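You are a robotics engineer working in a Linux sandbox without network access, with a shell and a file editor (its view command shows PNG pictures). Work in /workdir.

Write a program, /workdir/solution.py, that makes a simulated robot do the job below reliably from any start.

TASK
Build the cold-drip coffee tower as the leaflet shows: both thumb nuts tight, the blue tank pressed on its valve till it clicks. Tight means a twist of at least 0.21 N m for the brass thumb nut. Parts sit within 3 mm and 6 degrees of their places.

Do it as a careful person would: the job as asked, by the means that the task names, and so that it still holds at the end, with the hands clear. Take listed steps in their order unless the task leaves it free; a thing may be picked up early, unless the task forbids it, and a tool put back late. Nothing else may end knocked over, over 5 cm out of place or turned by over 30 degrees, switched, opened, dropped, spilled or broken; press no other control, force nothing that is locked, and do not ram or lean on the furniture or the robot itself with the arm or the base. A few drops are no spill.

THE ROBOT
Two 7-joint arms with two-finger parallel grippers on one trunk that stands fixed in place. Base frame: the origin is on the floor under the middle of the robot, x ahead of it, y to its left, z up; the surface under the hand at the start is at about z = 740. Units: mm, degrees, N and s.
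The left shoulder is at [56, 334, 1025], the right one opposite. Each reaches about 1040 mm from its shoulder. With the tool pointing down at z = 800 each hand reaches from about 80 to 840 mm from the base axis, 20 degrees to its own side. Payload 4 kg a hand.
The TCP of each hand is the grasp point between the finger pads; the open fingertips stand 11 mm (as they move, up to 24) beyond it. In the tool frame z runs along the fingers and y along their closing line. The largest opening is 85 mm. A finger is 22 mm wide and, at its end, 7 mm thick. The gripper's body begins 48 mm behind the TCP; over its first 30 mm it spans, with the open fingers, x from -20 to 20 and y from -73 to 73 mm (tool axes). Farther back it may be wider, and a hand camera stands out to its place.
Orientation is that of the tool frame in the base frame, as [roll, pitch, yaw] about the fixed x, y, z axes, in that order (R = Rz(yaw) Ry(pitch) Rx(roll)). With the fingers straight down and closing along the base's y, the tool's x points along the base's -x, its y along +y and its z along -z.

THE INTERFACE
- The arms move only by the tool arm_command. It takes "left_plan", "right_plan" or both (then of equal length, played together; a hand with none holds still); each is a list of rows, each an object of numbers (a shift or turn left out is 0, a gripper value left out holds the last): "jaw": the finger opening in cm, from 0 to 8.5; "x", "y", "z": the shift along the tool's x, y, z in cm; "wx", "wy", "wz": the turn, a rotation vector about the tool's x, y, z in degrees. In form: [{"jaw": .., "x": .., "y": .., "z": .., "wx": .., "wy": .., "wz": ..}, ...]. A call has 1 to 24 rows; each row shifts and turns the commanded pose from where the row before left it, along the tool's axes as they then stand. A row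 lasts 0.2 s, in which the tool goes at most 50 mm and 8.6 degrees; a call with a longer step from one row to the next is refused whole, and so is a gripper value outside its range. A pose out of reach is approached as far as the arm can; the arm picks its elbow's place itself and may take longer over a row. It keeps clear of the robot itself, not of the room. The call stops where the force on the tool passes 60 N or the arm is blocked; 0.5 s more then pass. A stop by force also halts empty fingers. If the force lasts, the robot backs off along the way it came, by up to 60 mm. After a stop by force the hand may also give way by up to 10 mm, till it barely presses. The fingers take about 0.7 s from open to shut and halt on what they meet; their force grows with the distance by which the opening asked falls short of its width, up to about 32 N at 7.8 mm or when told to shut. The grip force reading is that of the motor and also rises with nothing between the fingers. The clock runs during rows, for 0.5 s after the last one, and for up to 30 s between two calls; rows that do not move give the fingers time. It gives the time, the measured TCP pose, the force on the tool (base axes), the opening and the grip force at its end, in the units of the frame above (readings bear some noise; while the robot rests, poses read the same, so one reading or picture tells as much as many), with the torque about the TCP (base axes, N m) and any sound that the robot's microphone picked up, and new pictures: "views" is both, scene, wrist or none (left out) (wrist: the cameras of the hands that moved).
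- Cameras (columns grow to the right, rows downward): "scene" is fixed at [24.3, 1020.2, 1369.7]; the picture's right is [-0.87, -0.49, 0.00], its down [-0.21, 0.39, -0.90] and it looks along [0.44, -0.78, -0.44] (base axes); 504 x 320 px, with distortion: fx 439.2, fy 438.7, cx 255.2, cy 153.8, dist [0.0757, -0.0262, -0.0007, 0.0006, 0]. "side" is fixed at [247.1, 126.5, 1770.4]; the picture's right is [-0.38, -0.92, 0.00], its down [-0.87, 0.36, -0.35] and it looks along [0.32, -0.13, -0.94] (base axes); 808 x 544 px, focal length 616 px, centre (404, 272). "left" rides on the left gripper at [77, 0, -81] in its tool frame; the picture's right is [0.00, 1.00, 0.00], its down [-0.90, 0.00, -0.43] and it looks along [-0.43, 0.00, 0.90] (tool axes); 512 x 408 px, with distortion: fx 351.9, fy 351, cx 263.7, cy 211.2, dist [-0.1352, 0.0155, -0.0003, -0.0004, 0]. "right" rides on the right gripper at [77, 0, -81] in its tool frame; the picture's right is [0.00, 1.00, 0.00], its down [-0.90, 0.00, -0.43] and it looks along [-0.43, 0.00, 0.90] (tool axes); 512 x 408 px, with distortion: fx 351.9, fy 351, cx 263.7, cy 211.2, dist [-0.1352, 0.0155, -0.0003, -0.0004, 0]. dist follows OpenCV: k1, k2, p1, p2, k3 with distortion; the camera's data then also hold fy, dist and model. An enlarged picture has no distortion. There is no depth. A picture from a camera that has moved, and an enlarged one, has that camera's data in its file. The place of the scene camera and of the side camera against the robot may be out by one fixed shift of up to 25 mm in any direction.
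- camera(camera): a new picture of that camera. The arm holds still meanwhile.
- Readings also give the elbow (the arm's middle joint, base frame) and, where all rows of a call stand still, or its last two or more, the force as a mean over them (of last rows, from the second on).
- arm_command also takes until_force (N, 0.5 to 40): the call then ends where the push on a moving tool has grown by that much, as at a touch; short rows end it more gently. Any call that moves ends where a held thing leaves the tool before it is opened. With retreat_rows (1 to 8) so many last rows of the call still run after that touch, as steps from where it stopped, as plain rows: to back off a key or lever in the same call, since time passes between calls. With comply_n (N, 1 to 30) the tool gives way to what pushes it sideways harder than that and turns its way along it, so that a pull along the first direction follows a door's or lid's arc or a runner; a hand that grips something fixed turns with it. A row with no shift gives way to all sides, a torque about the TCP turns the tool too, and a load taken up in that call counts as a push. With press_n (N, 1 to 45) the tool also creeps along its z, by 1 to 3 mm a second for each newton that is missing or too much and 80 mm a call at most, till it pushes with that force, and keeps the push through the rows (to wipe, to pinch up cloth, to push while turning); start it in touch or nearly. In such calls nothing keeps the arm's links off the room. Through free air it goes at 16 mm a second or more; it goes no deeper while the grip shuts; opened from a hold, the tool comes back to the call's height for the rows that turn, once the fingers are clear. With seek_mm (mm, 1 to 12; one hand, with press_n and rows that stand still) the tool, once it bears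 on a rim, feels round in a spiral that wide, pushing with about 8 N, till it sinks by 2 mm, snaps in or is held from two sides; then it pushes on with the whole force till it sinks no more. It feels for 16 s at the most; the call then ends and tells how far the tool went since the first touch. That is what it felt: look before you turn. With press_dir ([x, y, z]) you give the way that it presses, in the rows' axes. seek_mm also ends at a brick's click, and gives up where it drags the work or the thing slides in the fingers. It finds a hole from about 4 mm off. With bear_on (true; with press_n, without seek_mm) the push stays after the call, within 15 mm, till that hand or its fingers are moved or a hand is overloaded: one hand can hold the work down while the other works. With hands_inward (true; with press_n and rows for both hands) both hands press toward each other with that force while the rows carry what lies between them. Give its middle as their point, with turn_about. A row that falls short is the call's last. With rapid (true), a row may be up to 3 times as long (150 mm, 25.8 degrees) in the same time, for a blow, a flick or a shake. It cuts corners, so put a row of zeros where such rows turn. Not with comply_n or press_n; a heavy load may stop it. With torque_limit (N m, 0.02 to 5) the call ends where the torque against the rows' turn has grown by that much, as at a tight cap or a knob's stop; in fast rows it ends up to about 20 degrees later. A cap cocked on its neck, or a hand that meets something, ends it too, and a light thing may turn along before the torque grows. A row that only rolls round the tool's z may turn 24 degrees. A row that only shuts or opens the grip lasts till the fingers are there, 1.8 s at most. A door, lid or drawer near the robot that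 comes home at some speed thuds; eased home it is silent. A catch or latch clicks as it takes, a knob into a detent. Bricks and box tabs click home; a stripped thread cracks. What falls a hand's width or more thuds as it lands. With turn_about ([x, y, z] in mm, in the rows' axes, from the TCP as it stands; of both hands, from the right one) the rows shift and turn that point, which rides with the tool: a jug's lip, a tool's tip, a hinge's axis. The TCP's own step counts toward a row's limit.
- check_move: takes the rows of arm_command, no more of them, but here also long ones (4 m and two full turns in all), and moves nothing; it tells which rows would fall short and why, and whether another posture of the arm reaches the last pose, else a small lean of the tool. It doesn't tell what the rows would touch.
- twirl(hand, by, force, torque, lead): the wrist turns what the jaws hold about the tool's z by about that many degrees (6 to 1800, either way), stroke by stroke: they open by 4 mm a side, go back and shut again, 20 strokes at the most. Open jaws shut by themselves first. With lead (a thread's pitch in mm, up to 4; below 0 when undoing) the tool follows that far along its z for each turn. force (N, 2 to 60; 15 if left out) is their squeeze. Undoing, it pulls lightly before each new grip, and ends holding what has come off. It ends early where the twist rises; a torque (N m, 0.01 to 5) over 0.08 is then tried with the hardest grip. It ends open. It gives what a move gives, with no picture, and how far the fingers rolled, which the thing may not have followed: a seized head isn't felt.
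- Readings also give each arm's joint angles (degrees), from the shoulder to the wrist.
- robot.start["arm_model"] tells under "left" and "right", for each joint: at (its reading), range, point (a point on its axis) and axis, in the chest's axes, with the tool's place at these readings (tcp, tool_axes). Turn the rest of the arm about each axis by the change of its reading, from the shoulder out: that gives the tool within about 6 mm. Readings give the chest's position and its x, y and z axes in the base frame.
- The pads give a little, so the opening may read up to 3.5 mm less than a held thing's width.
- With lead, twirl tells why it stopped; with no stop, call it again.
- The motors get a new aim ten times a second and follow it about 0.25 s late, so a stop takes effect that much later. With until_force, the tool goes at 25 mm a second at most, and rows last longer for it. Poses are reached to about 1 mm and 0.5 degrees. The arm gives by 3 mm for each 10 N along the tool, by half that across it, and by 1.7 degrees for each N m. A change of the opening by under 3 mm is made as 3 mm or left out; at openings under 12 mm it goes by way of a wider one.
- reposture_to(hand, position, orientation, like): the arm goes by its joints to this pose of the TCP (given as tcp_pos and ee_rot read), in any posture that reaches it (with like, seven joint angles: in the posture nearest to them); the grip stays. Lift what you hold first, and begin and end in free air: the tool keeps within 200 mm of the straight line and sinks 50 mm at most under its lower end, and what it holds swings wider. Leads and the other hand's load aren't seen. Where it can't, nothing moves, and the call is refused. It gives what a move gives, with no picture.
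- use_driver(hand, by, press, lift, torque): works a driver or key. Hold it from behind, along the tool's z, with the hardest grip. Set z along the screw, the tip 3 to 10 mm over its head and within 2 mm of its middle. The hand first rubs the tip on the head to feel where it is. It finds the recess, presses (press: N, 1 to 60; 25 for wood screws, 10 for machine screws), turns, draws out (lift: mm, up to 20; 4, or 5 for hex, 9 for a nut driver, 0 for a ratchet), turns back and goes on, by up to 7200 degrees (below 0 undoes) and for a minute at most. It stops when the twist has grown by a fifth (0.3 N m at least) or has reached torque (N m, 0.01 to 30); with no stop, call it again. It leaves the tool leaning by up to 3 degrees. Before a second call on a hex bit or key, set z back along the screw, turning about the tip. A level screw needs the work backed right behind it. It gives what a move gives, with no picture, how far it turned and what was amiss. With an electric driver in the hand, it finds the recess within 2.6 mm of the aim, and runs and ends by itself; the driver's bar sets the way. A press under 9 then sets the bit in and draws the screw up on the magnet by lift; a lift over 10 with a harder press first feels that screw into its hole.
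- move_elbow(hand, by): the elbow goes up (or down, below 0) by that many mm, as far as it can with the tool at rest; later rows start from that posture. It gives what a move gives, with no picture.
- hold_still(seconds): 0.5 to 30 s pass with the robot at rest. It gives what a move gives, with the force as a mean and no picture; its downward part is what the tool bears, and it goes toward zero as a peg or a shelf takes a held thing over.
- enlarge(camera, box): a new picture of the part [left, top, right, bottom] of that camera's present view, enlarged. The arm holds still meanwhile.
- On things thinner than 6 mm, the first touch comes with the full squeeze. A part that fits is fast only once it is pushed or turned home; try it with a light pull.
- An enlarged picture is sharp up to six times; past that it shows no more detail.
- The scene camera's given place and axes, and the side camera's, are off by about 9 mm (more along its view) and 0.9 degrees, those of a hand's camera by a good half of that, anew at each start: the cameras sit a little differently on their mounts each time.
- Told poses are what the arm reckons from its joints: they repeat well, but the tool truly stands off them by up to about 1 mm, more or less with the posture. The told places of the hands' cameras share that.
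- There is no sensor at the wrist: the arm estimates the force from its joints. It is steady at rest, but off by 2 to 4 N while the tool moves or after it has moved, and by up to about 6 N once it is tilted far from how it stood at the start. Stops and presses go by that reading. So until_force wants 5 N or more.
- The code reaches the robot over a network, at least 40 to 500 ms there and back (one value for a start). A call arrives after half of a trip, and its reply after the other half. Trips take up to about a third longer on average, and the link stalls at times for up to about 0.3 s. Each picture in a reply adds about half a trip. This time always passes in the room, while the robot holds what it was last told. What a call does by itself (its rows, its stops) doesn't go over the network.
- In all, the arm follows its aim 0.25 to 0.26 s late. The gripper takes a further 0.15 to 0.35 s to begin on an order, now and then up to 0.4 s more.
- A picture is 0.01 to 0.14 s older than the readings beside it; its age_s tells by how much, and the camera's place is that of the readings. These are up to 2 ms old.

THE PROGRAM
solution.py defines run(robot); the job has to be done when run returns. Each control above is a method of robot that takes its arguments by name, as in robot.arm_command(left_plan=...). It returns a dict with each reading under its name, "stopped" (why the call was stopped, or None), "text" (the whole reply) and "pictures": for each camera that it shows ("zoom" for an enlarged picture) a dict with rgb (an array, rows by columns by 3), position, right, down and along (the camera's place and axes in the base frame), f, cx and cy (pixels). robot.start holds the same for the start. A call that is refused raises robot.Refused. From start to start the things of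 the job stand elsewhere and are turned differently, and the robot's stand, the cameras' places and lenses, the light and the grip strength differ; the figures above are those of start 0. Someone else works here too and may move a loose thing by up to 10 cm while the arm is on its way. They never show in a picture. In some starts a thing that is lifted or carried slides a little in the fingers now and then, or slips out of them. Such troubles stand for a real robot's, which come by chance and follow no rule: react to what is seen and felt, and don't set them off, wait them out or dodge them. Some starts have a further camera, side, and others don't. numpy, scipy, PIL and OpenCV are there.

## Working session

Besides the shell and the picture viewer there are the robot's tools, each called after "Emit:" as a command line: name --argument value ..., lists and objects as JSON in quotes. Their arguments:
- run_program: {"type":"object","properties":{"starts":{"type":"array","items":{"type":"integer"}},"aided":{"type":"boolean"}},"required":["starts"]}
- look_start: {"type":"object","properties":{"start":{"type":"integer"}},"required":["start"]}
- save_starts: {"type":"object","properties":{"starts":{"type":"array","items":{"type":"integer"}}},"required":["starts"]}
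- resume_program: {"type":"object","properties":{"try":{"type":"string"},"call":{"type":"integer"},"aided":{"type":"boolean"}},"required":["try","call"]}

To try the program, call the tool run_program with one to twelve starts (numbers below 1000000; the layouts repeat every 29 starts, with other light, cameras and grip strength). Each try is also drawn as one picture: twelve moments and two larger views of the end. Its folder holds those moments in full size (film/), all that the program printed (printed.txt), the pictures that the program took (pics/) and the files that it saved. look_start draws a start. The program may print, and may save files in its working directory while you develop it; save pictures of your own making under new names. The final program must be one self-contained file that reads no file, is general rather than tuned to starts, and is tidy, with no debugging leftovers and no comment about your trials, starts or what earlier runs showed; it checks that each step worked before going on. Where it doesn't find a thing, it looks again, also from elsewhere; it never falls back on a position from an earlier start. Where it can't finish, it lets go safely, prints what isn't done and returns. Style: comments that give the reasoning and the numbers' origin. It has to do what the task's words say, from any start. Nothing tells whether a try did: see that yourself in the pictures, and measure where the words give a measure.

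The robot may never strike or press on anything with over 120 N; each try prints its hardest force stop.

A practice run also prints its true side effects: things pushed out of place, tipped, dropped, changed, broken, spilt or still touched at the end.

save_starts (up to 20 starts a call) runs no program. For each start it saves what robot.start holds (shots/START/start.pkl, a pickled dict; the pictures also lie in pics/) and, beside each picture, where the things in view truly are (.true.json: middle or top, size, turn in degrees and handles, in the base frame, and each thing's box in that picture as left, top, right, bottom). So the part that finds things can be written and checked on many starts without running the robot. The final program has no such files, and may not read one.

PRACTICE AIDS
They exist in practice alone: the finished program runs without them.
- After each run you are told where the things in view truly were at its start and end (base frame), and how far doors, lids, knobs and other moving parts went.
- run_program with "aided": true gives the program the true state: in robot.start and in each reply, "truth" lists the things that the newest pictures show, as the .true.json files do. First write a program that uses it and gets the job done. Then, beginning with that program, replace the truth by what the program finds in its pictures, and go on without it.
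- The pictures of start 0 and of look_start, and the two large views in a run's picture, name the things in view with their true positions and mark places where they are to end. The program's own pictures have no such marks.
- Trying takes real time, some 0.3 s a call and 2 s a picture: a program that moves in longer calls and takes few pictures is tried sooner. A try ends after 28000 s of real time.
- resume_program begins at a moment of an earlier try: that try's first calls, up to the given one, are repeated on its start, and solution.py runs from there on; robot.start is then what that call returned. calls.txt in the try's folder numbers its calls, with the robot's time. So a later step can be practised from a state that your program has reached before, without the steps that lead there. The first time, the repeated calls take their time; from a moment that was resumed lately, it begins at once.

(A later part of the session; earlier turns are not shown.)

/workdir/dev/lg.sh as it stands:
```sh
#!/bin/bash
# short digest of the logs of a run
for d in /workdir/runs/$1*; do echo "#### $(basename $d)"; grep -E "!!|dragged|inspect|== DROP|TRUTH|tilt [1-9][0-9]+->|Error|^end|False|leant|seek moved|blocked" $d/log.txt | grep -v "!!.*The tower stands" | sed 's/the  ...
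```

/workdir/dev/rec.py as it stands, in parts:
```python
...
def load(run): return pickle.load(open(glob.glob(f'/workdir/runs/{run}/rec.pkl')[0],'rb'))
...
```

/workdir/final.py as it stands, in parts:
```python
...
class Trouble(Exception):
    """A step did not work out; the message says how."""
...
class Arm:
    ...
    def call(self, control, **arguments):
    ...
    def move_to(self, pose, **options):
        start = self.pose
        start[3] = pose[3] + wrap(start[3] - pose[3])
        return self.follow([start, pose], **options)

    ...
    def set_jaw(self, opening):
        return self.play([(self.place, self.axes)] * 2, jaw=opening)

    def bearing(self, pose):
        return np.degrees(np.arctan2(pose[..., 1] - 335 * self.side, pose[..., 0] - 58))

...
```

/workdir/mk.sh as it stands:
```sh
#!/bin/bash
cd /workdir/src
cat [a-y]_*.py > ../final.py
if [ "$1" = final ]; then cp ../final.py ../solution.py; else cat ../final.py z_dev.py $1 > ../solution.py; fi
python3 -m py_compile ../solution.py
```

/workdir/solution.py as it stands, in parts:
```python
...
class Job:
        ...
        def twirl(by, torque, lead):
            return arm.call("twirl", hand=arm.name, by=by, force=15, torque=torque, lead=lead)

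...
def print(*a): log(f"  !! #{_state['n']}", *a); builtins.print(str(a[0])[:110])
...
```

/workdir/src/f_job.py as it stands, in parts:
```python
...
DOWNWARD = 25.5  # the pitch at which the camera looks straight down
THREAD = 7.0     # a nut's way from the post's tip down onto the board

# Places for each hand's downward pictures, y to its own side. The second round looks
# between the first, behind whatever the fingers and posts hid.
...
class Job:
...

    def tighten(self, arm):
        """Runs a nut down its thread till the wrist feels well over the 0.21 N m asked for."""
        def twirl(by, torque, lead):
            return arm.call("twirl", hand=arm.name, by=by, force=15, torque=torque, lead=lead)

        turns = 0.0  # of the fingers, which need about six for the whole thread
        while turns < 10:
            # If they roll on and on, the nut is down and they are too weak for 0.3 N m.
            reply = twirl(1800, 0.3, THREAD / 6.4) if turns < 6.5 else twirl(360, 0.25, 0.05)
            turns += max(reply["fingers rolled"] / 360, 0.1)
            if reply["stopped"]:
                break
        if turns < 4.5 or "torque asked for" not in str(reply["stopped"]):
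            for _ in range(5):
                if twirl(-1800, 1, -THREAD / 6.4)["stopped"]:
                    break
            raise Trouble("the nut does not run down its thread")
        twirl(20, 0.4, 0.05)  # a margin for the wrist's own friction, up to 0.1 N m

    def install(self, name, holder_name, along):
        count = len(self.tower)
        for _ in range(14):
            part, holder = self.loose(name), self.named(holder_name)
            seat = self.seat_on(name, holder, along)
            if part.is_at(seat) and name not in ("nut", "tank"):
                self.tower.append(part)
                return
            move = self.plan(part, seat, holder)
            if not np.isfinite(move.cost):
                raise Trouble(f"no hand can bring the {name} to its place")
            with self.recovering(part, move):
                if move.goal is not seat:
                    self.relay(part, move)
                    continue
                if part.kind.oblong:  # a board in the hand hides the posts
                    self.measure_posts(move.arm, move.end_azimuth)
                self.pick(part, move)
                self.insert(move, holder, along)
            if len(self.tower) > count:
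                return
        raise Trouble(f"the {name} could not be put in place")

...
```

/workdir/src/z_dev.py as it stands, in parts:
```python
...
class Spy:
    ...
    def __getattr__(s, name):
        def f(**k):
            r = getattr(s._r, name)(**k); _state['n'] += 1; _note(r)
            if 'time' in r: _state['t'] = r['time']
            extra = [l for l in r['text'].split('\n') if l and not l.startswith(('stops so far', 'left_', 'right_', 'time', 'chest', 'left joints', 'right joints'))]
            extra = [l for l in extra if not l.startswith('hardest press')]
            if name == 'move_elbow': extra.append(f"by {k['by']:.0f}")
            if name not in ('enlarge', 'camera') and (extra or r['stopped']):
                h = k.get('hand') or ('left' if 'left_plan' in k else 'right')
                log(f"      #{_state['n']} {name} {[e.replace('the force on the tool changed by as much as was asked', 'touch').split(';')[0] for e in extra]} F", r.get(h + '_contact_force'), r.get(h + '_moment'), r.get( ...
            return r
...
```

```bash
cd /workdir; dev/lg.sh 025 170 | grep -v "^end\|^####.*30$" | head -40; awk '/install \(.nut.*, 70/{p=1} p' runs/025_start36/log.txt | head -22 | cut -c1-230
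```

```text
#### 025_start31
#### 025_start33
#### 025_start36
 seek moved [ 0. -2.3 0.4]
 seek moved [0.4 1.4 0.1]
 !! #365 the nut does not run down its thread.
 #421 inspect nut at [ 324. -336. 740.] m=0.47 tilt 90 low 0.2 err [-100. -219.6 -201.1] tilt 0
 #428 inspect nut at [ 541. -128. 955.] m=0.64 tilt 3 low 214.8 err [-0.6 -3. 5.2] tilt 0
 !! #435 the nut is not where it should be.
 #487 inspect nut at [ 324. -336. 740.] m=0.28 tilt 90 low 1.2 err [-100.8 -218.6 -200.1] tilt 0
 #494 inspect nut at [ 540. -126. 955.] m=0.66 tilt 179 low 214 err [-0.5 0.7 4.1] tilt 0
 plan nut at [ 550. -124.] left pitch -44 az 195->-150 cost 24.7 RELAY [466. 44.] tilt 179->90
 !! #498 the nut is not where it should be.
 #549 inspect nut at [ 324. -336. 740.] m=0.43 tilt 90 low 0.2 err [ -99.8 -239.5 -201.1] tilt 0
 #560 inspect nut at [466. 44. 754.] m=0.05 tilt 89 low 13.3 err [ 55.6 154.2 -187.9] tilt 0
 !! #560 Starting afresh: the nut cannot be found.
 #617 inspect nut at [ 324. -336. 740.] m=0.26 tilt 90 low 0.5 err [ -98.4 -229.9 -200.7] tilt 0
 #624 inspect nut at [ 296. -252. 740.] m=0.22 tilt 2 low 0.3 err [-133.8 -163.3 -207.4] tilt 0
 !! #624 Starting afresh: the nut cannot be found.
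 #681 inspect nut at [ 324. -336. 740.] m=0.49 tilt 90 low 0.1 err [ -99.5 -239.4 -201.2] tilt 0
 !! #681 Starting afresh: the nut cannot be found.
 #738 inspect nut at [ 324. -336. 740.] m=0.46 tilt 90 low -0.2 err [ -99.7 -239.7 -201.5] tilt 0
 !! #738 Starting afresh: the nut cannot be found.
 !! #740 Not done: nut, valve, tank, lid.
#### 025_start37
 !! #99 SLIP
 #124 inspect carafe at [530. 296. 740.] m=1.46 tilt 0 low -0.2 err [ 0.2 1.8 -0.1] tilt 0
#### 025_start38
 dragged to [580. -72. 740.] 23
 !! #112 the carafe is not where it should be.
 #144 inspect carafe at [415. 124. 740.] m=1.32 tilt 0 low -0.3 err [-0.2 1.2 -0.2] tilt 0
#### 025_start39
 mount right False on cup [0. 0. 0. 0. 0. 0.] rms [0.55 0.58 0.48] err [29.1 54.9 0. ] tilt 0
#### 025_start41
 !! #94 SLIP
 #123 inspect carafe at [535. 203. 740.] m=0.12 tilt 86 low -0.9 err [17.3 62.1 -0.5] tilt 0
 #130 inspect carafe at [520. 196. 740.] m=0.16 tilt 89 low 1.2 err [14.4 60. 0. ] tilt 0
 #137 inspect carafe at [ 324. -296. 740.] m=0.24 tilt 90 low 1.2 err [-185.1 -420.2 -0.1] tilt 0
 #145 inspect carafe at [564. -33. 762.] m=0.25 tilt 90 low 23 err [ 57.8 -155.2 21.8] tilt 0
 #154 inspect carafe at [328. 148. 740.] m=0.27 tilt 89 low -0.4 err [-202.6 33.7 -1.5] tilt 0
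== #336 t=774.2 install ('nut', 'pale board', 70.0)
  plan nut at [ 387. -306.] right pitch 0 az 38->78 cost 5.9 
    #339 fit nut approach m=0.99 d=[-0.1 -0.7  0. ] err [0. 1. 0.] tilt 0
    #342 fit nut pick m=0.86 d=[-0.  0.  0.] err [0. 1. 0.] tilt 0
    #350 fit nut pick m=0.74 d=[-0.2  0.2  0. ] err [-0.2  0.2  0. ] tilt 1
    #354 fit pale board insert m=1.62 d=[-1.7  1.8  0. ] a=0.13 err [-1.2  1.5  0. ] tilt 0 dyaw 0.1
    #356 hold nut m=0.99/0.74 d=[0. 0. 0.] a=[0. 0. 0.] err [-0.5  0.1  0.1] tilt 1
      #361 arm_command ['stopped in row 6 (right hand): touch'] F [-2.7, -0.4, 0.3] [-0.03, -0.36, -0.02] [541.3, -125.9, 981.9] 27.3
  #361 lower short 0.3 lateral [ 1.3 -0.2] F [-2.7, -0.4, 0.3]
      #362 twirl ['fingers rolled: 970.0', 'strokes: 6'] F [-2.5, 1.2, -1.9] [-0.07, -0.17, -0.09] [541.5, -126.1, 979.4] 41.3
      #363 twirl ['fingers rolled: 545.0', 'strokes: 6'] F [-2.2, 0.8, -0.5] [0.04, -0.32, 0.01] [540.9, -125.9, 978.0] 41.3
      #364 twirl ['fingers rolled: 0.0', 'strokes: 2', 'stopped: the grip shut on nothing'] F [-1.1, 0.1, 0.0] [0.19, -0.18, -0.12] [532.7, -106.6, 974.7] 0.0
      #365 twirl ['fingers rolled: 0.0', 'strokes: 0', 'stopped: the jaws are shut, and hold nothing'] F [-1.1, -0.4, -0.2] [0.18, -0.18, -0.11] [532.6, -106.6, 974.6] 0.0
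  !! #365 Looking again: the nut does not run down its thread.
    #368 route right miss [-1.  0.  0.  0.  0.] joints [ 29.  29.  88.  87. -29.  92.  43.] off [ 89.  14. 135.   2. -40.   8.  45.]
    #371 reposture left elbow off [ 27. -73.   5.]
    #380 route right miss [-0.  0. -0. -0. -0.] joints [ 29.  29.  88.  87. -29.  92.  43.] off [ 88.  13. 134.   2. -40.   8.  45.]
    #380 reposture right elbow off [132. 192. -40.]
    #395 reposture left elbow off [ 23. -65.   6.]
    #408 reposture right elbow off [25. 68.  6.]
  #421 inspect nut at [ 324. -336.  740.] m=0.47 tilt 90 low 0.2 err [-100.  -219.6 -201.1] tilt 0
  #428 inspect nut at [ 541. -128.  955.] m=0.64 tilt 3 low 214.8 err [-0.6 -3.   5.2] tilt 0
```

```bash
cd /workdir; cat > dev/e9.py <<'E'
import numpy as np
def run(robot):
    def show(tag, r):
        extra = [l for l in r['text'].split('\n') if l and not l.startswith(('left_', 'right_', 'time', 'chest', 'left joints', 'right joints'))]
        print(tag, extra, r['right_tcp_pos'], r['right_ee_rot'], r['right_joint angles'], r['right_elbow'])
    show('start', robot.hold_still(seconds=1))
    for t in range(6):
        r = robot.twirl(hand='right', by=300, force=15, torque=0.3, lead=1.1); show('', r)
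E
cp dev/e9.py solution.py; python3 - <<'E'
import pickle
d=pickle.load(open('/workdir/shots/0/start.pkl','rb'))
print([j['range'] for j in d['arm_model']['right']['joints']] if 'joints' in d['arm_model']['right'] else d['arm_model']['right'])
E
```

```text
{'at': [-0.17, 30.58, -36.3, 74.29, 17.81, 80.68, 144.91], 'range': [[-175.0, 175.0], [-126.0, 126.0], [-175.0, 175.0], [2.0, 145.0], [-175.0, 175.0], [-117.0, 117.0], [-175.0, 175.0]], 'point': [[60.0, -330.0, -128.4], [60.0, -335.4, 0.0], [167.0, -342.1, 181.1], [270.8, -337.2, 364.2], [435.8, -213.8, 332.4], [521.3, -153.6, 315.3], [521.3, -153.5, 147.8]], 'axis': [[0.0, 0.0, 1.0], [0.003, 1.0, 0.0], [-0.5088, 0.0015, -0.8609], [-0.5072, 0.8075, 0.3012], [-0.8074, -0.5675, 0.1617], [-0.5751, 0.8181, -0.0008], [-0.0006, 0.0005, 1.0]], 'slides': [False, False, False, False, False, False, False], 'tcp': [521.4, -153.6, 5.8], 'tool_axes': [[-1.0, -0.0003, -0.0006], [-0.0003, 1.0, -0.0005], [0.0006, -0.0005, -1.0]]}
```

Emit:
resume_program --try "025_start36" --call 361

```text
start 36: the program ran to its end; ended at 972 s after 7 calls; force stops 0; side effects: none; picture: runs/026_start36/film.png
truly, at the start (base frame, mm): tower base middle [472.0, -130.0, 849.0], turned 3.0 degrees; clear carafe middle [571.0, -12.0, 770.0], turned -58.0 degrees; black funnel middle [468.0, 105.0, 748.0], turned -19.0 degrees; dark shelf board middle [712.0, -62.0, 746.0], turned 57.0 degrees; amber grounds cup middle [617.0, 88.0, 767.0], turned -118.0 degrees; mesh filter middle [469.0, 215.0, 761.0], turned -2.0 degrees; white drip spreader middle [498.0, 307.0, 747.0], turned -144.0 degrees; pale shelf board middle [500.0, -336.0, 746.0], turned 83.0 degrees; steel drip valve middle [713.0, -341.0, 761.0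], turned -86.0 degrees; wooden tank lid middle [575.0, -521.0, 752.0], turned 107.0 degrees; brass thumb nut middle [375.0, -246.0, 747.0], turned -1.0 degrees; brass thumb nut middle [387.0, -308.0, 747.0], turned -94.0 degrees; blue water tank middle [632.0, -242.0, 773.0], turned 70.0 degrees
truly, at the end (base frame, mm): tower base middle [471.0, -130.0, 849.0], turned 3.0 degrees; clear carafe middle [472.0, -130.0, 792.0], turned -60.0 degrees; black funnel middle [472.0, -130.0, 822.0], turned -31.0 degrees; dark shelf board middle [472.0, -130.0, 858.0], turned 3.0 degrees; amber grounds cup middle [472.0, -129.0, 869.0], turned -113.0 degrees; mesh filter middle [472.0, -129.0, 866.0], turned -13.0 degrees; white drip spreader middle [473.0, -129.0, 896.0], turned -164.0 degrees; pale shelf board middle [471.0, -130.0, 942.0], turned 3.0 degrees; steel drip valve middle [713.0, -341.0, 761.0], turned -86.0 degrees; wooden tank lid middle [575.0, -521.0, 752.0], turned 107.0 degrees; brass thumb nut middle [402.0, -133.0, 955.0], turned 2.0 degrees; brass thumb nut middle [541.0, -126.0, 956.0], turned -57.0 degrees; blue water tank middle [632.0, -242.0, 773.0], turned 70.0 degrees; leaflet middle [926.0, -79.0, 873.0], turned -91.0 degrees
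start [] [541.3, -126.1, 982.0] [180.0, 0.0, 78.1] [0.5, 38.1, -42.0, 73.9, 25.1, 77.2, 36.3] [315.8, -335.1, 1358.9]
 ['fingers rolled: 300.0', 'strokes: 3'] [541.0, -125.6, 981.1] [179.6, 0.0, -42.2] [28.8, 32.1, 10.2, 75.0, -5.4, 73.8, -60.8] [259.0, -227.0, 1380.9]
 ['fingers rolled: 300.0', 'strokes: 3'] [541.6, -126.0, 980.2] [179.7, -0.5, -161.9] [44.1, 35.4, 38.7, 75.6, -22.0, 77.0, -167.5] [242.0, -162.9, 1365.9]
 ['fingers rolled: 300.0', 'strokes: 3'] [541.6, -126.1, 979.5] [179.4, 0.1, -102.0] [35.9, 33.1, 23.4, 75.4, -13.4, 74.7, -114.3] [251.1, -199.1, 1376.0]
 ['fingers rolled: 300.0', 'strokes: 3'] [541.7, -125.6, 979.1] [179.4, 0.9, -41.6] [27.4, 32.6, 8.5, 74.3, -5.3, 74.4, -60.3] [264.9, -229.9, 1379.1]
 ['fingers rolled: 300.0', 'strokes: 3'] [542.5, -126.1, 978.4] [179.0, -1.0, -161.6] [42.8, 35.5, 37.2, 75.1, -22.0, 77.4, -167.3] [246.1, -167.1, 1365.1]
 ['fingers rolled: 300.0', 'strokes: 3'] [541.9, -126.0, 977.7] [178.3, 0.3, -101.6] [34.7, 33.7, 22.3, 74.4, -13.6, 75.8, -113.7] [256.9, -201.1, 1373.1]
```

```bash
cd /workdir; python3 - <<'E'
p='src/f_job.py'; s=open(p).read()
old=s[s.index("    def tighten("):s.index("    def install(")]
new='''    def tighten(self, arm):
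        """Runs a nut down its thread till the wrist feels well over the 0.21 N m asked for.

        Left to itself, twirl winds the wrist to its limit and the elbow swings far
        enough to drag the tower. So each stroke starts from the same turn of the hand.
        """
        top, turns = arm.pose, 0.0

        def stroke(by, torque):
            nonlocal turns
            if arm.opening > arm.load.width + 3:
                depth = np.clip(turns * THREAD_PITCH, 0, THREAD)
                arm.move_to(np.r_[top[:2], top[2] - depth, arm.bearing(top) + by / 2, 0], turn=7.5)
            reply = arm.call("twirl", hand=arm.name, by=by, force=15, torque=torque, lead=np.copysign(THREAD_PITCH, by))
            turns += np.copysign(reply["fingers rolled"], by) / 360
            if arm.opening < arm.load.width - 5:
                raise Trouble("the nut is not between the fingers")
            return "torque asked for" in str(reply["stopped"])

        # The fingers need about six turns. If they roll on and on, they are too weak for 0.3 N m.
        if any(stroke(140, 0.3 if turns < 7.5 else 0.25) for _ in range(26)) and turns > 4.5:
            stroke(20, 0.4)  # a margin for the wrist's own friction, up to 0.1 N m
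            return
        for _ in range(int(turns * 360 / 140) + 3):
            stroke(-140, 1)
        arm.set_jaw(0)
        raise Trouble("the nut does not run down its thread")

'''.replace(", turn=7.5","")
s=s.replace(old,new)
s=s.replace("THREAD = 7.0     # a nut's way from the post's tip down onto the board\n","THREAD = 7.0     # a nut's way from the post's tip down onto the board\nTHREAD_PITCH = 1.2\n")
open(p,'w').write(s)
p='src/z_dev.py'; s=open(p).read()
s=s.replace("r.get(h + '_width'))","r.get(h + '_width'), r.get(h + '_joint angles') if name == 'twirl' else '')")
open(p,'w').write(s)
E
./mk.sh ../dev/x_drop.py
```

```text
(no output)
```

Emit:
run_program --starts '[36,31,33,37]' --aided true

```text
start 36: the program ran to its end; ended at 912 s after 361 calls; force stops 0; side effects: none; picture: runs/027_start36/film.png
truly, at the start (base frame, mm): tower base middle [472.0, -130.0, 849.0], turned 3.0 degrees; clear carafe middle [571.0, -12.0, 770.0], turned -58.0 degrees; black funnel middle [468.0, 105.0, 748.0], turned -19.0 degrees; dark shelf board middle [712.0, -62.0, 746.0], turned 57.0 degrees; amber grounds cup middle [617.0, 88.0, 767.0], turned -118.0 degrees; mesh filter middle [469.0, 215.0, 761.0], turned -2.0 degrees; white drip spreader middle [498.0, 307.0, 747.0], turned -144.0 degrees; pale shelf board middle [500.0, -336.0, 746.0], turned 83.0 degrees; steel drip valve middle [713.0, -341.0, 761.0], turned -86.0 degrees; wooden tank lid middle [575.0, -521.0, 752.0], turned 107.0 degrees; brass thumb nut middle [375.0, -246.0, 747.0], turned -1.0 degrees; brass thumb nut middle [387.0, -308.0, 747.0], turned -94.0 degrees; blue water tank middle [632.0, -242.0, 773.0], turned 70.0 degrees
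truly, at the end (base frame, mm): tower base middle [472.0, -130.0, 849.0], turned 3.0 degrees; clear carafe middle [375.0, -215.0, 776.0], turned -108.0 degrees; black funnel middle [468.0, 105.0, 748.0], turned -19.0 degrees; dark shelf board middle [712.0, -62.0, 746.0], turned 57.0 degrees; amber grounds cup middle [617.0, 88.0, 767.0], turned -118.0 degrees; mesh filter middle [469.0, 215.0, 761.0], turned -2.0 degrees; white drip spreader middle [498.0, 307.0, 747.0], turned -144.0 degrees; pale shelf board middle [500.0, -336.0, 746.0], turned 83.0 degrees; steel drip valve middle [713.0, -341.0, 761.0], turned -86.0 degrees; wooden tank lid middle [575.0, -521.0, 752.0], turned 107.0 degrees; brass thumb nut middle [375.0, -247.0, 747.0], turned -2.0 degrees; brass thumb nut middle [387.0, -308.0, 747.0], turned -94.0 degrees; blue water tank middle [632.0, -242.0, 773.0], turned 70.0 degrees
Looking again: the right arm stopped on its way: the held thing left the tool.
Starting afresh: the carafe cannot be found.
Starting afresh: the carafe cannot be found.
Starting afresh: the carafe cannot be found.
Starting afresh: the carafe cannot be found.
Not done: carafe, funnel, dark board, cup, filter, spreader, pale board, nut, nut, valve, tank, lid.

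start 31: the program ran to its end; ended at 964 s after 389 calls; force stops 0; side effects: none; picture: runs/027_start31/film.png
truly, at the start (base frame, mm): tower base middle [562.0, -55.0, 849.0], turned -178.0 degrees; clear carafe middle [612.0, 89.0, 770.0], turned -109.0 degrees; black funnel middle [438.0, 160.0, 748.0], turned -136.0 degrees; dark shelf board middle [441.0, 350.0, 746.0], turned -55.0 degrees; amber grounds cup middle [736.0, 33.0, 767.0], turned 9.0 degrees; mesh filter middle [672.0, 412.0, 761.0], turned -87.0 degrees; white drip spreader middle [740.0, 234.0, 747.0], turned 143.0 degrees; pale shelf board middle [561.0, -243.0, 746.0], turned -94.0 degrees; steel drip valve middle [651.0, -344.0, 761.0], turned 80.0 degrees; wooden tank lid middle [733.0, -68.0, 752.0], turned -115.0 degrees; brass thumb nut middle [747.0, -283.0, 747.0], turned -55.0 degrees; brass thumb nut middle [394.0, -105.0, 747.0], turned 145.0 degrees; blue water tank middle [674.0, -226.0, 773.0], turned 0.0 degrees; leaflet middle [902.0, -113.0, 873.0], turned -85.0 degrees
truly, at the end (base frame, mm): tower base middle [562.0, -55.0, 849.0], turned -178.0 degrees; clear carafe middle [524.0, -90.0, 796.0], turned -127.0 degrees; black funnel middle [438.0, 160.0, 748.0], turned -136.0 degrees; dark shelf board middle [441.0, 350.0, 746.0], turned -55.0 degrees; amber grounds cup middle [736.0, 33.0, 767.0], turned 9.0 degrees; mesh filter middle [672.0, 412.0, 761.0], turned -87.0 degrees; white drip spreader middle [740.0, 234.0, 747.0], turned 143.0 degrees; pale shelf board middle [561.0, -243.0, 746.0], turned -94.0 degrees; steel drip valve middle [651.0, -344.0, 761.0], turned 80.0 degrees; wooden tank lid middle [733.0, -68.0, 752.0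], turned -115.0 degrees; brass thumb nut middle [747.0, -283.0, 747.0], turned -55.0 degrees; brass thumb nut middle [394.0, -105.0, 747.0], turned 145.0 degrees; blue water tank middle [674.0, -226.0, 773.0], turned 0.0 degrees
Looking again: the right arm stopped on its way: the held thing left the tool.
Starting afresh: the carafe cannot be found.
Starting afresh: the carafe cannot be found.
Starting afresh: the carafe cannot be found.
Starting afresh: the carafe cannot be found.
Not done: carafe, funnel, dark board, cup, filter, spreader, pale board, nut, nut, valve, tank, lid.

start 33: the program ran to its end; ended at 1073 s after 549 calls; force stops 0; side effects: none; picture: runs/027_start33/film.png
truly, at the start (base frame, mm): tower base middle [520.0, -47.0, 849.0], turned -71.0 degrees; clear carafe middle [586.0, 114.0, 770.0], turned 2.0 degrees; black funnel middle [796.0, 382.0, 748.0], turned 123.0 degrees; dark shelf board middle [547.0, 285.0, 746.0], turned 66.0 degrees; amber grounds cup middle [703.0, 89.0, 767.0], turned -38.0 degrees; mesh filter middle [676.0, -52.0, 761.0], turned -156.0 degrees; white drip spreader middle [719.0, 200.0, 747.0], turned 30.0 degrees; pale shelf board middle [702.0, -317.0, 746.0], turned -94.0 degrees; steel drip valve middle [594.0, -344.0, 761.0], turned 45.0 degrees; wooden tank lid middle [460.0, -237.0, 752.0], turned -52.0 degrees; brass thumb nut middle [470.0, -346.0, 747.0], turned -7.0 degrees; brass thumb nut middle [421.0, -366.0, 747.0], turned -7.0 degrees; blue water tank middle [657.0, -169.0, 773.0], turned 172.0 degrees
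truly, at the end (base frame, mm): tower base middle [520.0, -47.0, 849.0], turned -71.0 degrees; clear carafe middle [520.0, -48.0, 792.0], turned 73.0 degrees; black funnel middle [520.0, -48.0, 822.0], turned 91.0 degrees; dark shelf board middle [520.0, -48.0, 858.0], turned 109.0 degrees; amber grounds cup middle [622.0, -37.0, 767.0], turned -28.0 degrees; mesh filter middle [676.0, -52.0, 761.0], turned -156.0 degrees; white drip spreader middle [719.0, 200.0, 747.0], turned 30.0 degrees; pale shelf board middle [702.0, -317.0, 746.0], turned -94.0 degrees; steel drip valve middle [594.0, -344.0, 761.0], turned 45.0 degrees; wooden tank lid middle [460.0, -237.0, 752.0], turned -52.0 degrees; brass thumb nut middle [470.0, -346.0, 747.0], turned -7.0 degrees; brass thumb nut middle [421.0, -366.0, 747.0], turned -7.0 degrees; blue water tank middle [657.0, -169.0, 773.0], turned 172.0 degrees
Looking again: the left arm stopped on its way: the held thing left the tool.
Looking again: the left arm stopped on its way: the held thing left the tool.
Looking again: the left arm stopped on its way up: the held thing left the tool.
Looking again: the left arm stopped on its way: the held thing left the tool.
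Starting afresh: no hand can bring the cup to its place.
Starting afresh: no hand can bring the cup to its place.
Starting afresh: no hand can bring the cup to its place.
Starting afresh: no hand can bring the cup to its place.
Not done: cup, filter, spreader, pale board, nut, nut, valve, tank, lid.

start 37: the program ran to its end; ended at 831 s after 334 calls; force stops 0; side effects: none; picture: runs/027_start37/film.png
truly, at the start (base frame, mm): tower base middle [592.0, -21.0, 849.0], turned -93.0 degrees; clear carafe middle [498.0, 334.0, 770.0], turned 152.0 degrees; black funnel middle [515.0, 156.0, 748.0], turned 164.0 degrees; dark shelf board middle [622.0, 198.0, 746.0], turned -98.0 degrees; amber grounds cup middle [716.0, -152.0, 767.0], turned -63.0 degrees; mesh filter middle [716.0, 257.0, 761.0], turned -130.0 degrees; white drip spreader middle [670.0, 379.0, 747.0], turned 179.0 degrees; pale shelf board middle [557.0, -268.0, 746.0], turned -122.0 degrees; steel drip valve middle [442.0, -238.0, 761.0], turned 120.0 degrees; wooden tank lid middle [728.0, -291.0, 752.0], turned -67.0 degrees; brass thumb nut middle [477.0, -94.0, 747.0], turned -2.0 degrees; brass thumb nut middle [691.0, -19.0, 747.0], turned 59.0 degrees; blue water tank middle [732.0, 49.0, 773.0], turned 87.0 degrees
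truly, at the end (base frame, mm): tower base middle [592.0, -21.0, 849.0], turned -93.0 degrees; clear carafe middle [1090.0, 465.0, 768.0], turned 34.0 degrees; black funnel middle [514.0, 156.0, 748.0], turned 163.0 degrees; dark shelf board middle [622.0, 198.0, 746.0], turned -98.0 degrees; amber grounds cup middle [716.0, -152.0, 767.0], turned -63.0 degrees; mesh filter middle [716.0, 259.0, 761.0], turned -130.0 degrees; white drip spreader middle [670.0, 379.0, 747.0], turned 179.0 degrees; pale shelf board middle [557.0, -268.0, 746.0], turned -122.0 degrees; steel drip valve middle [442.0, -238.0, 761.0], turned 120.0 degrees; wooden tank lid middle [728.0, -291.0, 752.0], turned -67.0 degrees; brass thumb nut middle [477.0, -94.0, 747.0], turned -2.0 degrees; brass thumb nut middle [691.0, -19.0, 747.0], turned 59.0 degrees; blue water tank middle [732.0, 49.0, 773.0], turned 87.0 degrees
Looking again: the left arm stopped on its way: the held thing left the tool.
Starting afresh: the carafe cannot be found.
Starting afresh: the carafe cannot be found.
Starting afresh: the carafe cannot be found.
Starting afresh: the carafe cannot be found.
Not done: carafe, funnel, dark board, cup, filter, spreader, pale board, nut, nut, valve, tank, lid.
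```

```bash
cd /workdir; dev/lg.sh 027 140 | grep -v "SLIP\|stopped on its way\|^ !! .*Not done" | awk '/####/{c=0} /inspect/{c++; if (c>5) next} /TRUTH/{if (seen[$0]++) next} /afresh/{next} {print}'; for f in runs/0{14,15,16,17,24,25}*/log.txt; do awk '/fit .* pick/{z=$0} /arm_command.*left the tool/{print FILENAME, $0; }' $f; done | sed 's/runs.//; s/.log.txt *#[0-9]* arm_command.*stopped in//; s/: the held.*F \[[^]]*\] \[[^]]*\]//' | cut -c1-90 | tail -22
```

```text
#### 027_start31
== DROP carafe #100 row 10 at [536. -76. 232.]
 #156 inspect carafe at [300. 240. 740.] m=0.22 tilt 88 low -0.9 err [-227.7 342. -27.7] tilt 10
 #163 inspect carafe at [304. 408. 740.] m=0.20 tilt 90 low 0.2 err [-202.4 503.3 -27.2] tilt 10
 #170 inspect carafe at [562. -54. 762.] m=0.24 tilt 91 low 21.6 err [40.2 35.4 -5.5] tilt 10
 #178 inspect carafe at [324. 344. 740.] m=0.29 tilt 89 low 0.2 err [-212.3 424.1 -27.1] tilt 10
 TRUTH odd {'carafe': [([524, -90, 796], 10)]}
 #236 inspect carafe at [304. 236. 740.] m=0.25 tilt 89 low 1 err [-210.5 350.3 -26.2] tilt 10
end 389 964.2 {'carafe': [([524, -90, 796], 10)]}
#### 027_start33
== DROP carafe #99 row 8 at [508. -9. 233.]
 #128 inspect carafe at [651. 167. 740.] m=1.37 tilt 0 low -0.4 err [-1.4 0.6 -0.4] tilt 0
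== DROP funnel #174 row 0 at [781. 337. 81.]
 #199 inspect funnel at [792. 384. 740.] m=1.58 tilt 1 low -0.4 err [-1.1 0.7 0. ] tilt 0
== DROP dark board #253 row 4 at [546. 287. 79.]
== DROP cup #322 row 3 at [632. 33. 127.]
 #372 inspect cup at [628. -20. 740.] m=1.52 tilt 90 low 0.4 err [0.6 1. 0.4] tilt 90
 TRUTH odd {'cup': [([622, -37, 767], 90)]}
 #430 inspect cup at [624. -20. 740.] m=1.32 tilt 90 low -0.5 err [ 0.4 0.5 -0.5] tilt 90
 #488 inspect cup at [624. -20. 740.] m=1.34 tilt 90 low 0.6 err [0.6 0.8 0.6] tilt 90
end 549 1073 {'cup': [([622, -37, 767], 90)]}
#### 027_start36
== DROP carafe #95 row 9 at [ 463. -135. 232.]
 #148 inspect carafe at [ 336. -224. 740.] m=0.36 tilt 88 low 1.7 err [-14.3 -9.9 -5. ] tilt 71
 #155 inspect carafe at [ 324. -332. 740.] m=0.32 tilt 89 low -0.1 err [ -62.1 -111.3 -7.3] tilt 71
 #162 inspect carafe at [ 472. -129. 762.] m=0.26 tilt 89 low 21.1 err [98. 94.5 14.2] tilt 71
 #171 inspect carafe at [ 400. -216. 740.] m=0.19 tilt 179 low 0 err [29.5 0.2 -5.6] tilt 71
 TRUTH odd {'carafe': [([375, -215, 776], 71)]}
 #229 inspect carafe at [ 398. -213. 740.] m=0.19 tilt 2 low 0.5 err [26.9 0.3 -4.6] tilt 71
end 361 911.5 {'carafe': [([375, -215, 776], 71)]}
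#### 027_start37
== DROP carafe #96 row 9 at [572. 135. 191.]
 #147 inspect carafe at [ 368. -156. 740.] m=0.23 tilt 93 low -1 err [-738.6 -638.6 1. ] tilt 90
 #154 inspect carafe at [592. -21. 762.] m=0.31 tilt 0 low 21.1 err [-497.2 -483. 23.3] tilt 90
 TRUTH odd {'carafe': [([1090, 465, 768], 90)]}
 #213 inspect carafe at [ 368. -160. 740.] m=0.23 tilt 88 low -1.1 err [-738.2 -646.7 0.1] tilt 90
 #272 inspect carafe at [ 368. -156. 740.] m=0.32 tilt 86 low -0.9 err [-738.4 -641.6 1.3] tilt 90
 #331 inspect carafe at [ 368. -156. 740.] m=0.30 tilt 87 low 0.1 err [-738.4 -641.3 2.2] tilt 90
end 334 830.9 {'carafe': [([1090, 465, 768], 90)]}
016_start17 row 6 (left hand) [605.2, 251.3, 801.9] 41.2
016_start17 row 6 (right hand) [535.3, -324.4, 833.3] 0.0
016_start6 row 8 (right hand) [569.5, -191.8, 931.2] 25.2
017_start1 row 3 (left hand) [804.0, 14.7, 881.1] 46.1
017_start14 row 14 (left hand) [701.2, -215.9, 922.0] 0.0
017_start34 row 6 (right hand) [525.7, -233.9, 833.9] 0.0
017_start35 row 6 (left hand) [713.7, 296.5, 807.0] 44.6
017_start35 row 6 (left hand) [472.1, -81.4, 818.8] 0.0
017_start46 row 4 (left hand) [629.2, 289.8, 875.9] 16.1
017_start46 row 1 (left hand) [604.7, 247.8, 845.0] 3.1
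017_start46 row 7 (right hand) [559.5, -129.0, 930.4] 0.0
017_start9 row 4 (right hand) [450.8, -280.2, 883.2] 0.0
024_start0 row 1 (left hand) [595.9, -22.2, 1049.9] 45.6
024_start35 row 1 (right hand) [623.7, 41.0, 1041.7] 46.4
024_start35 row 3 (left hand) [618.2, 40.3, 1045.8] 37.4
025_start30 row 5 (right hand) [694.7, -259.5, 1055.5] 48.5
025_start31 row 5 (right hand) [562.7, -53.5, 1054.0] 44.5
025_start37 row 6 (left hand) [541.1, 250.0, 881.3] 1.7
025_start37 row 4 (left hand) [598.4, -23.4, 1046.0] 48.5
025_start38 row 5 (right hand) [580.6, -71.9, 1053.2] 48.1
025_start41 row 6 (left hand) [527.4, 193.8, 858.9] 13.7
025_start41 row 5 (right hand) [563.4, -32.5, 1053.9] 46.4
```

```bash
cd /workdir; ls; cat mk.sh; wc -l src/*.py dev/*.py; ls runs | tail -20
```

```text
__pycache__
dev
final.py
mk.sh
mont.py
mv.py
pics
runs
shots
show_truth.py
solution.py
src
start0
#!/bin/bash
cd /workdir/src
cat [a-y]_*.py > ../final.py
if [ "$1" = final ]; then cp ../final.py ../solution.py; else cat ../final.py z_dev.py $1 > ../solution.py; fi
python3 -m py_compile ../solution.py
   434 src/a_model.py
   173 src/b_vision.py
   172 src/c_arm.py
   142 src/d_plan.py
   118 src/e_find.py
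   682 src/f_job.py
   114 src/z_dev.py
    34 dev/e1.py
    21 dev/e2.py
    44 dev/e3.py
    26 dev/e4.py
    36 dev/e5.py
    20 dev/e6.py
    14 dev/e7.py
    13 dev/e8.py
     8 dev/e9.py
    43 dev/lib0.py
   109 dev/lib1.py
    74 dev/meas.py
    48 dev/meas2.py
    33 dev/meas3.py
    25 dev/rec.py
    50 dev/sim.py
     6 dev/t1.py
    20 dev/t10.py
    14 dev/t11.py
    12 dev/t12.py
    29 dev/t13.py
    22 dev/t14.py
    18 dev/t15.py
     4 dev/t16.py
    34 dev/t17.py
    16 dev/t18.py
    25 dev/t19.py
    25 dev/t2.py
    11 dev/t3.py
    39 dev/t4.py
    16 dev/t5.py
     7 dev/t6.py
     3 dev/t7.py
     7 dev/t8.py
    17 dev/t9.py
     7 dev/tr.py
    12 dev/x_dims.py
    25 dev/x_drop.py
    54 dev/x_fall.py
    24 dev/x_prof.py
     9 dev/x_seek.py
    13 dev/x_survey.py
  2902 total
020_start0
021_start0
022_start40
022_start7
023_start32
024_start0
024_start35
025_start30
025_start31
025_start33
025_start36
025_start37
025_start38
025_start39
025_start41
026_start36
027_start31
027_start33
027_start36
027_start37
```

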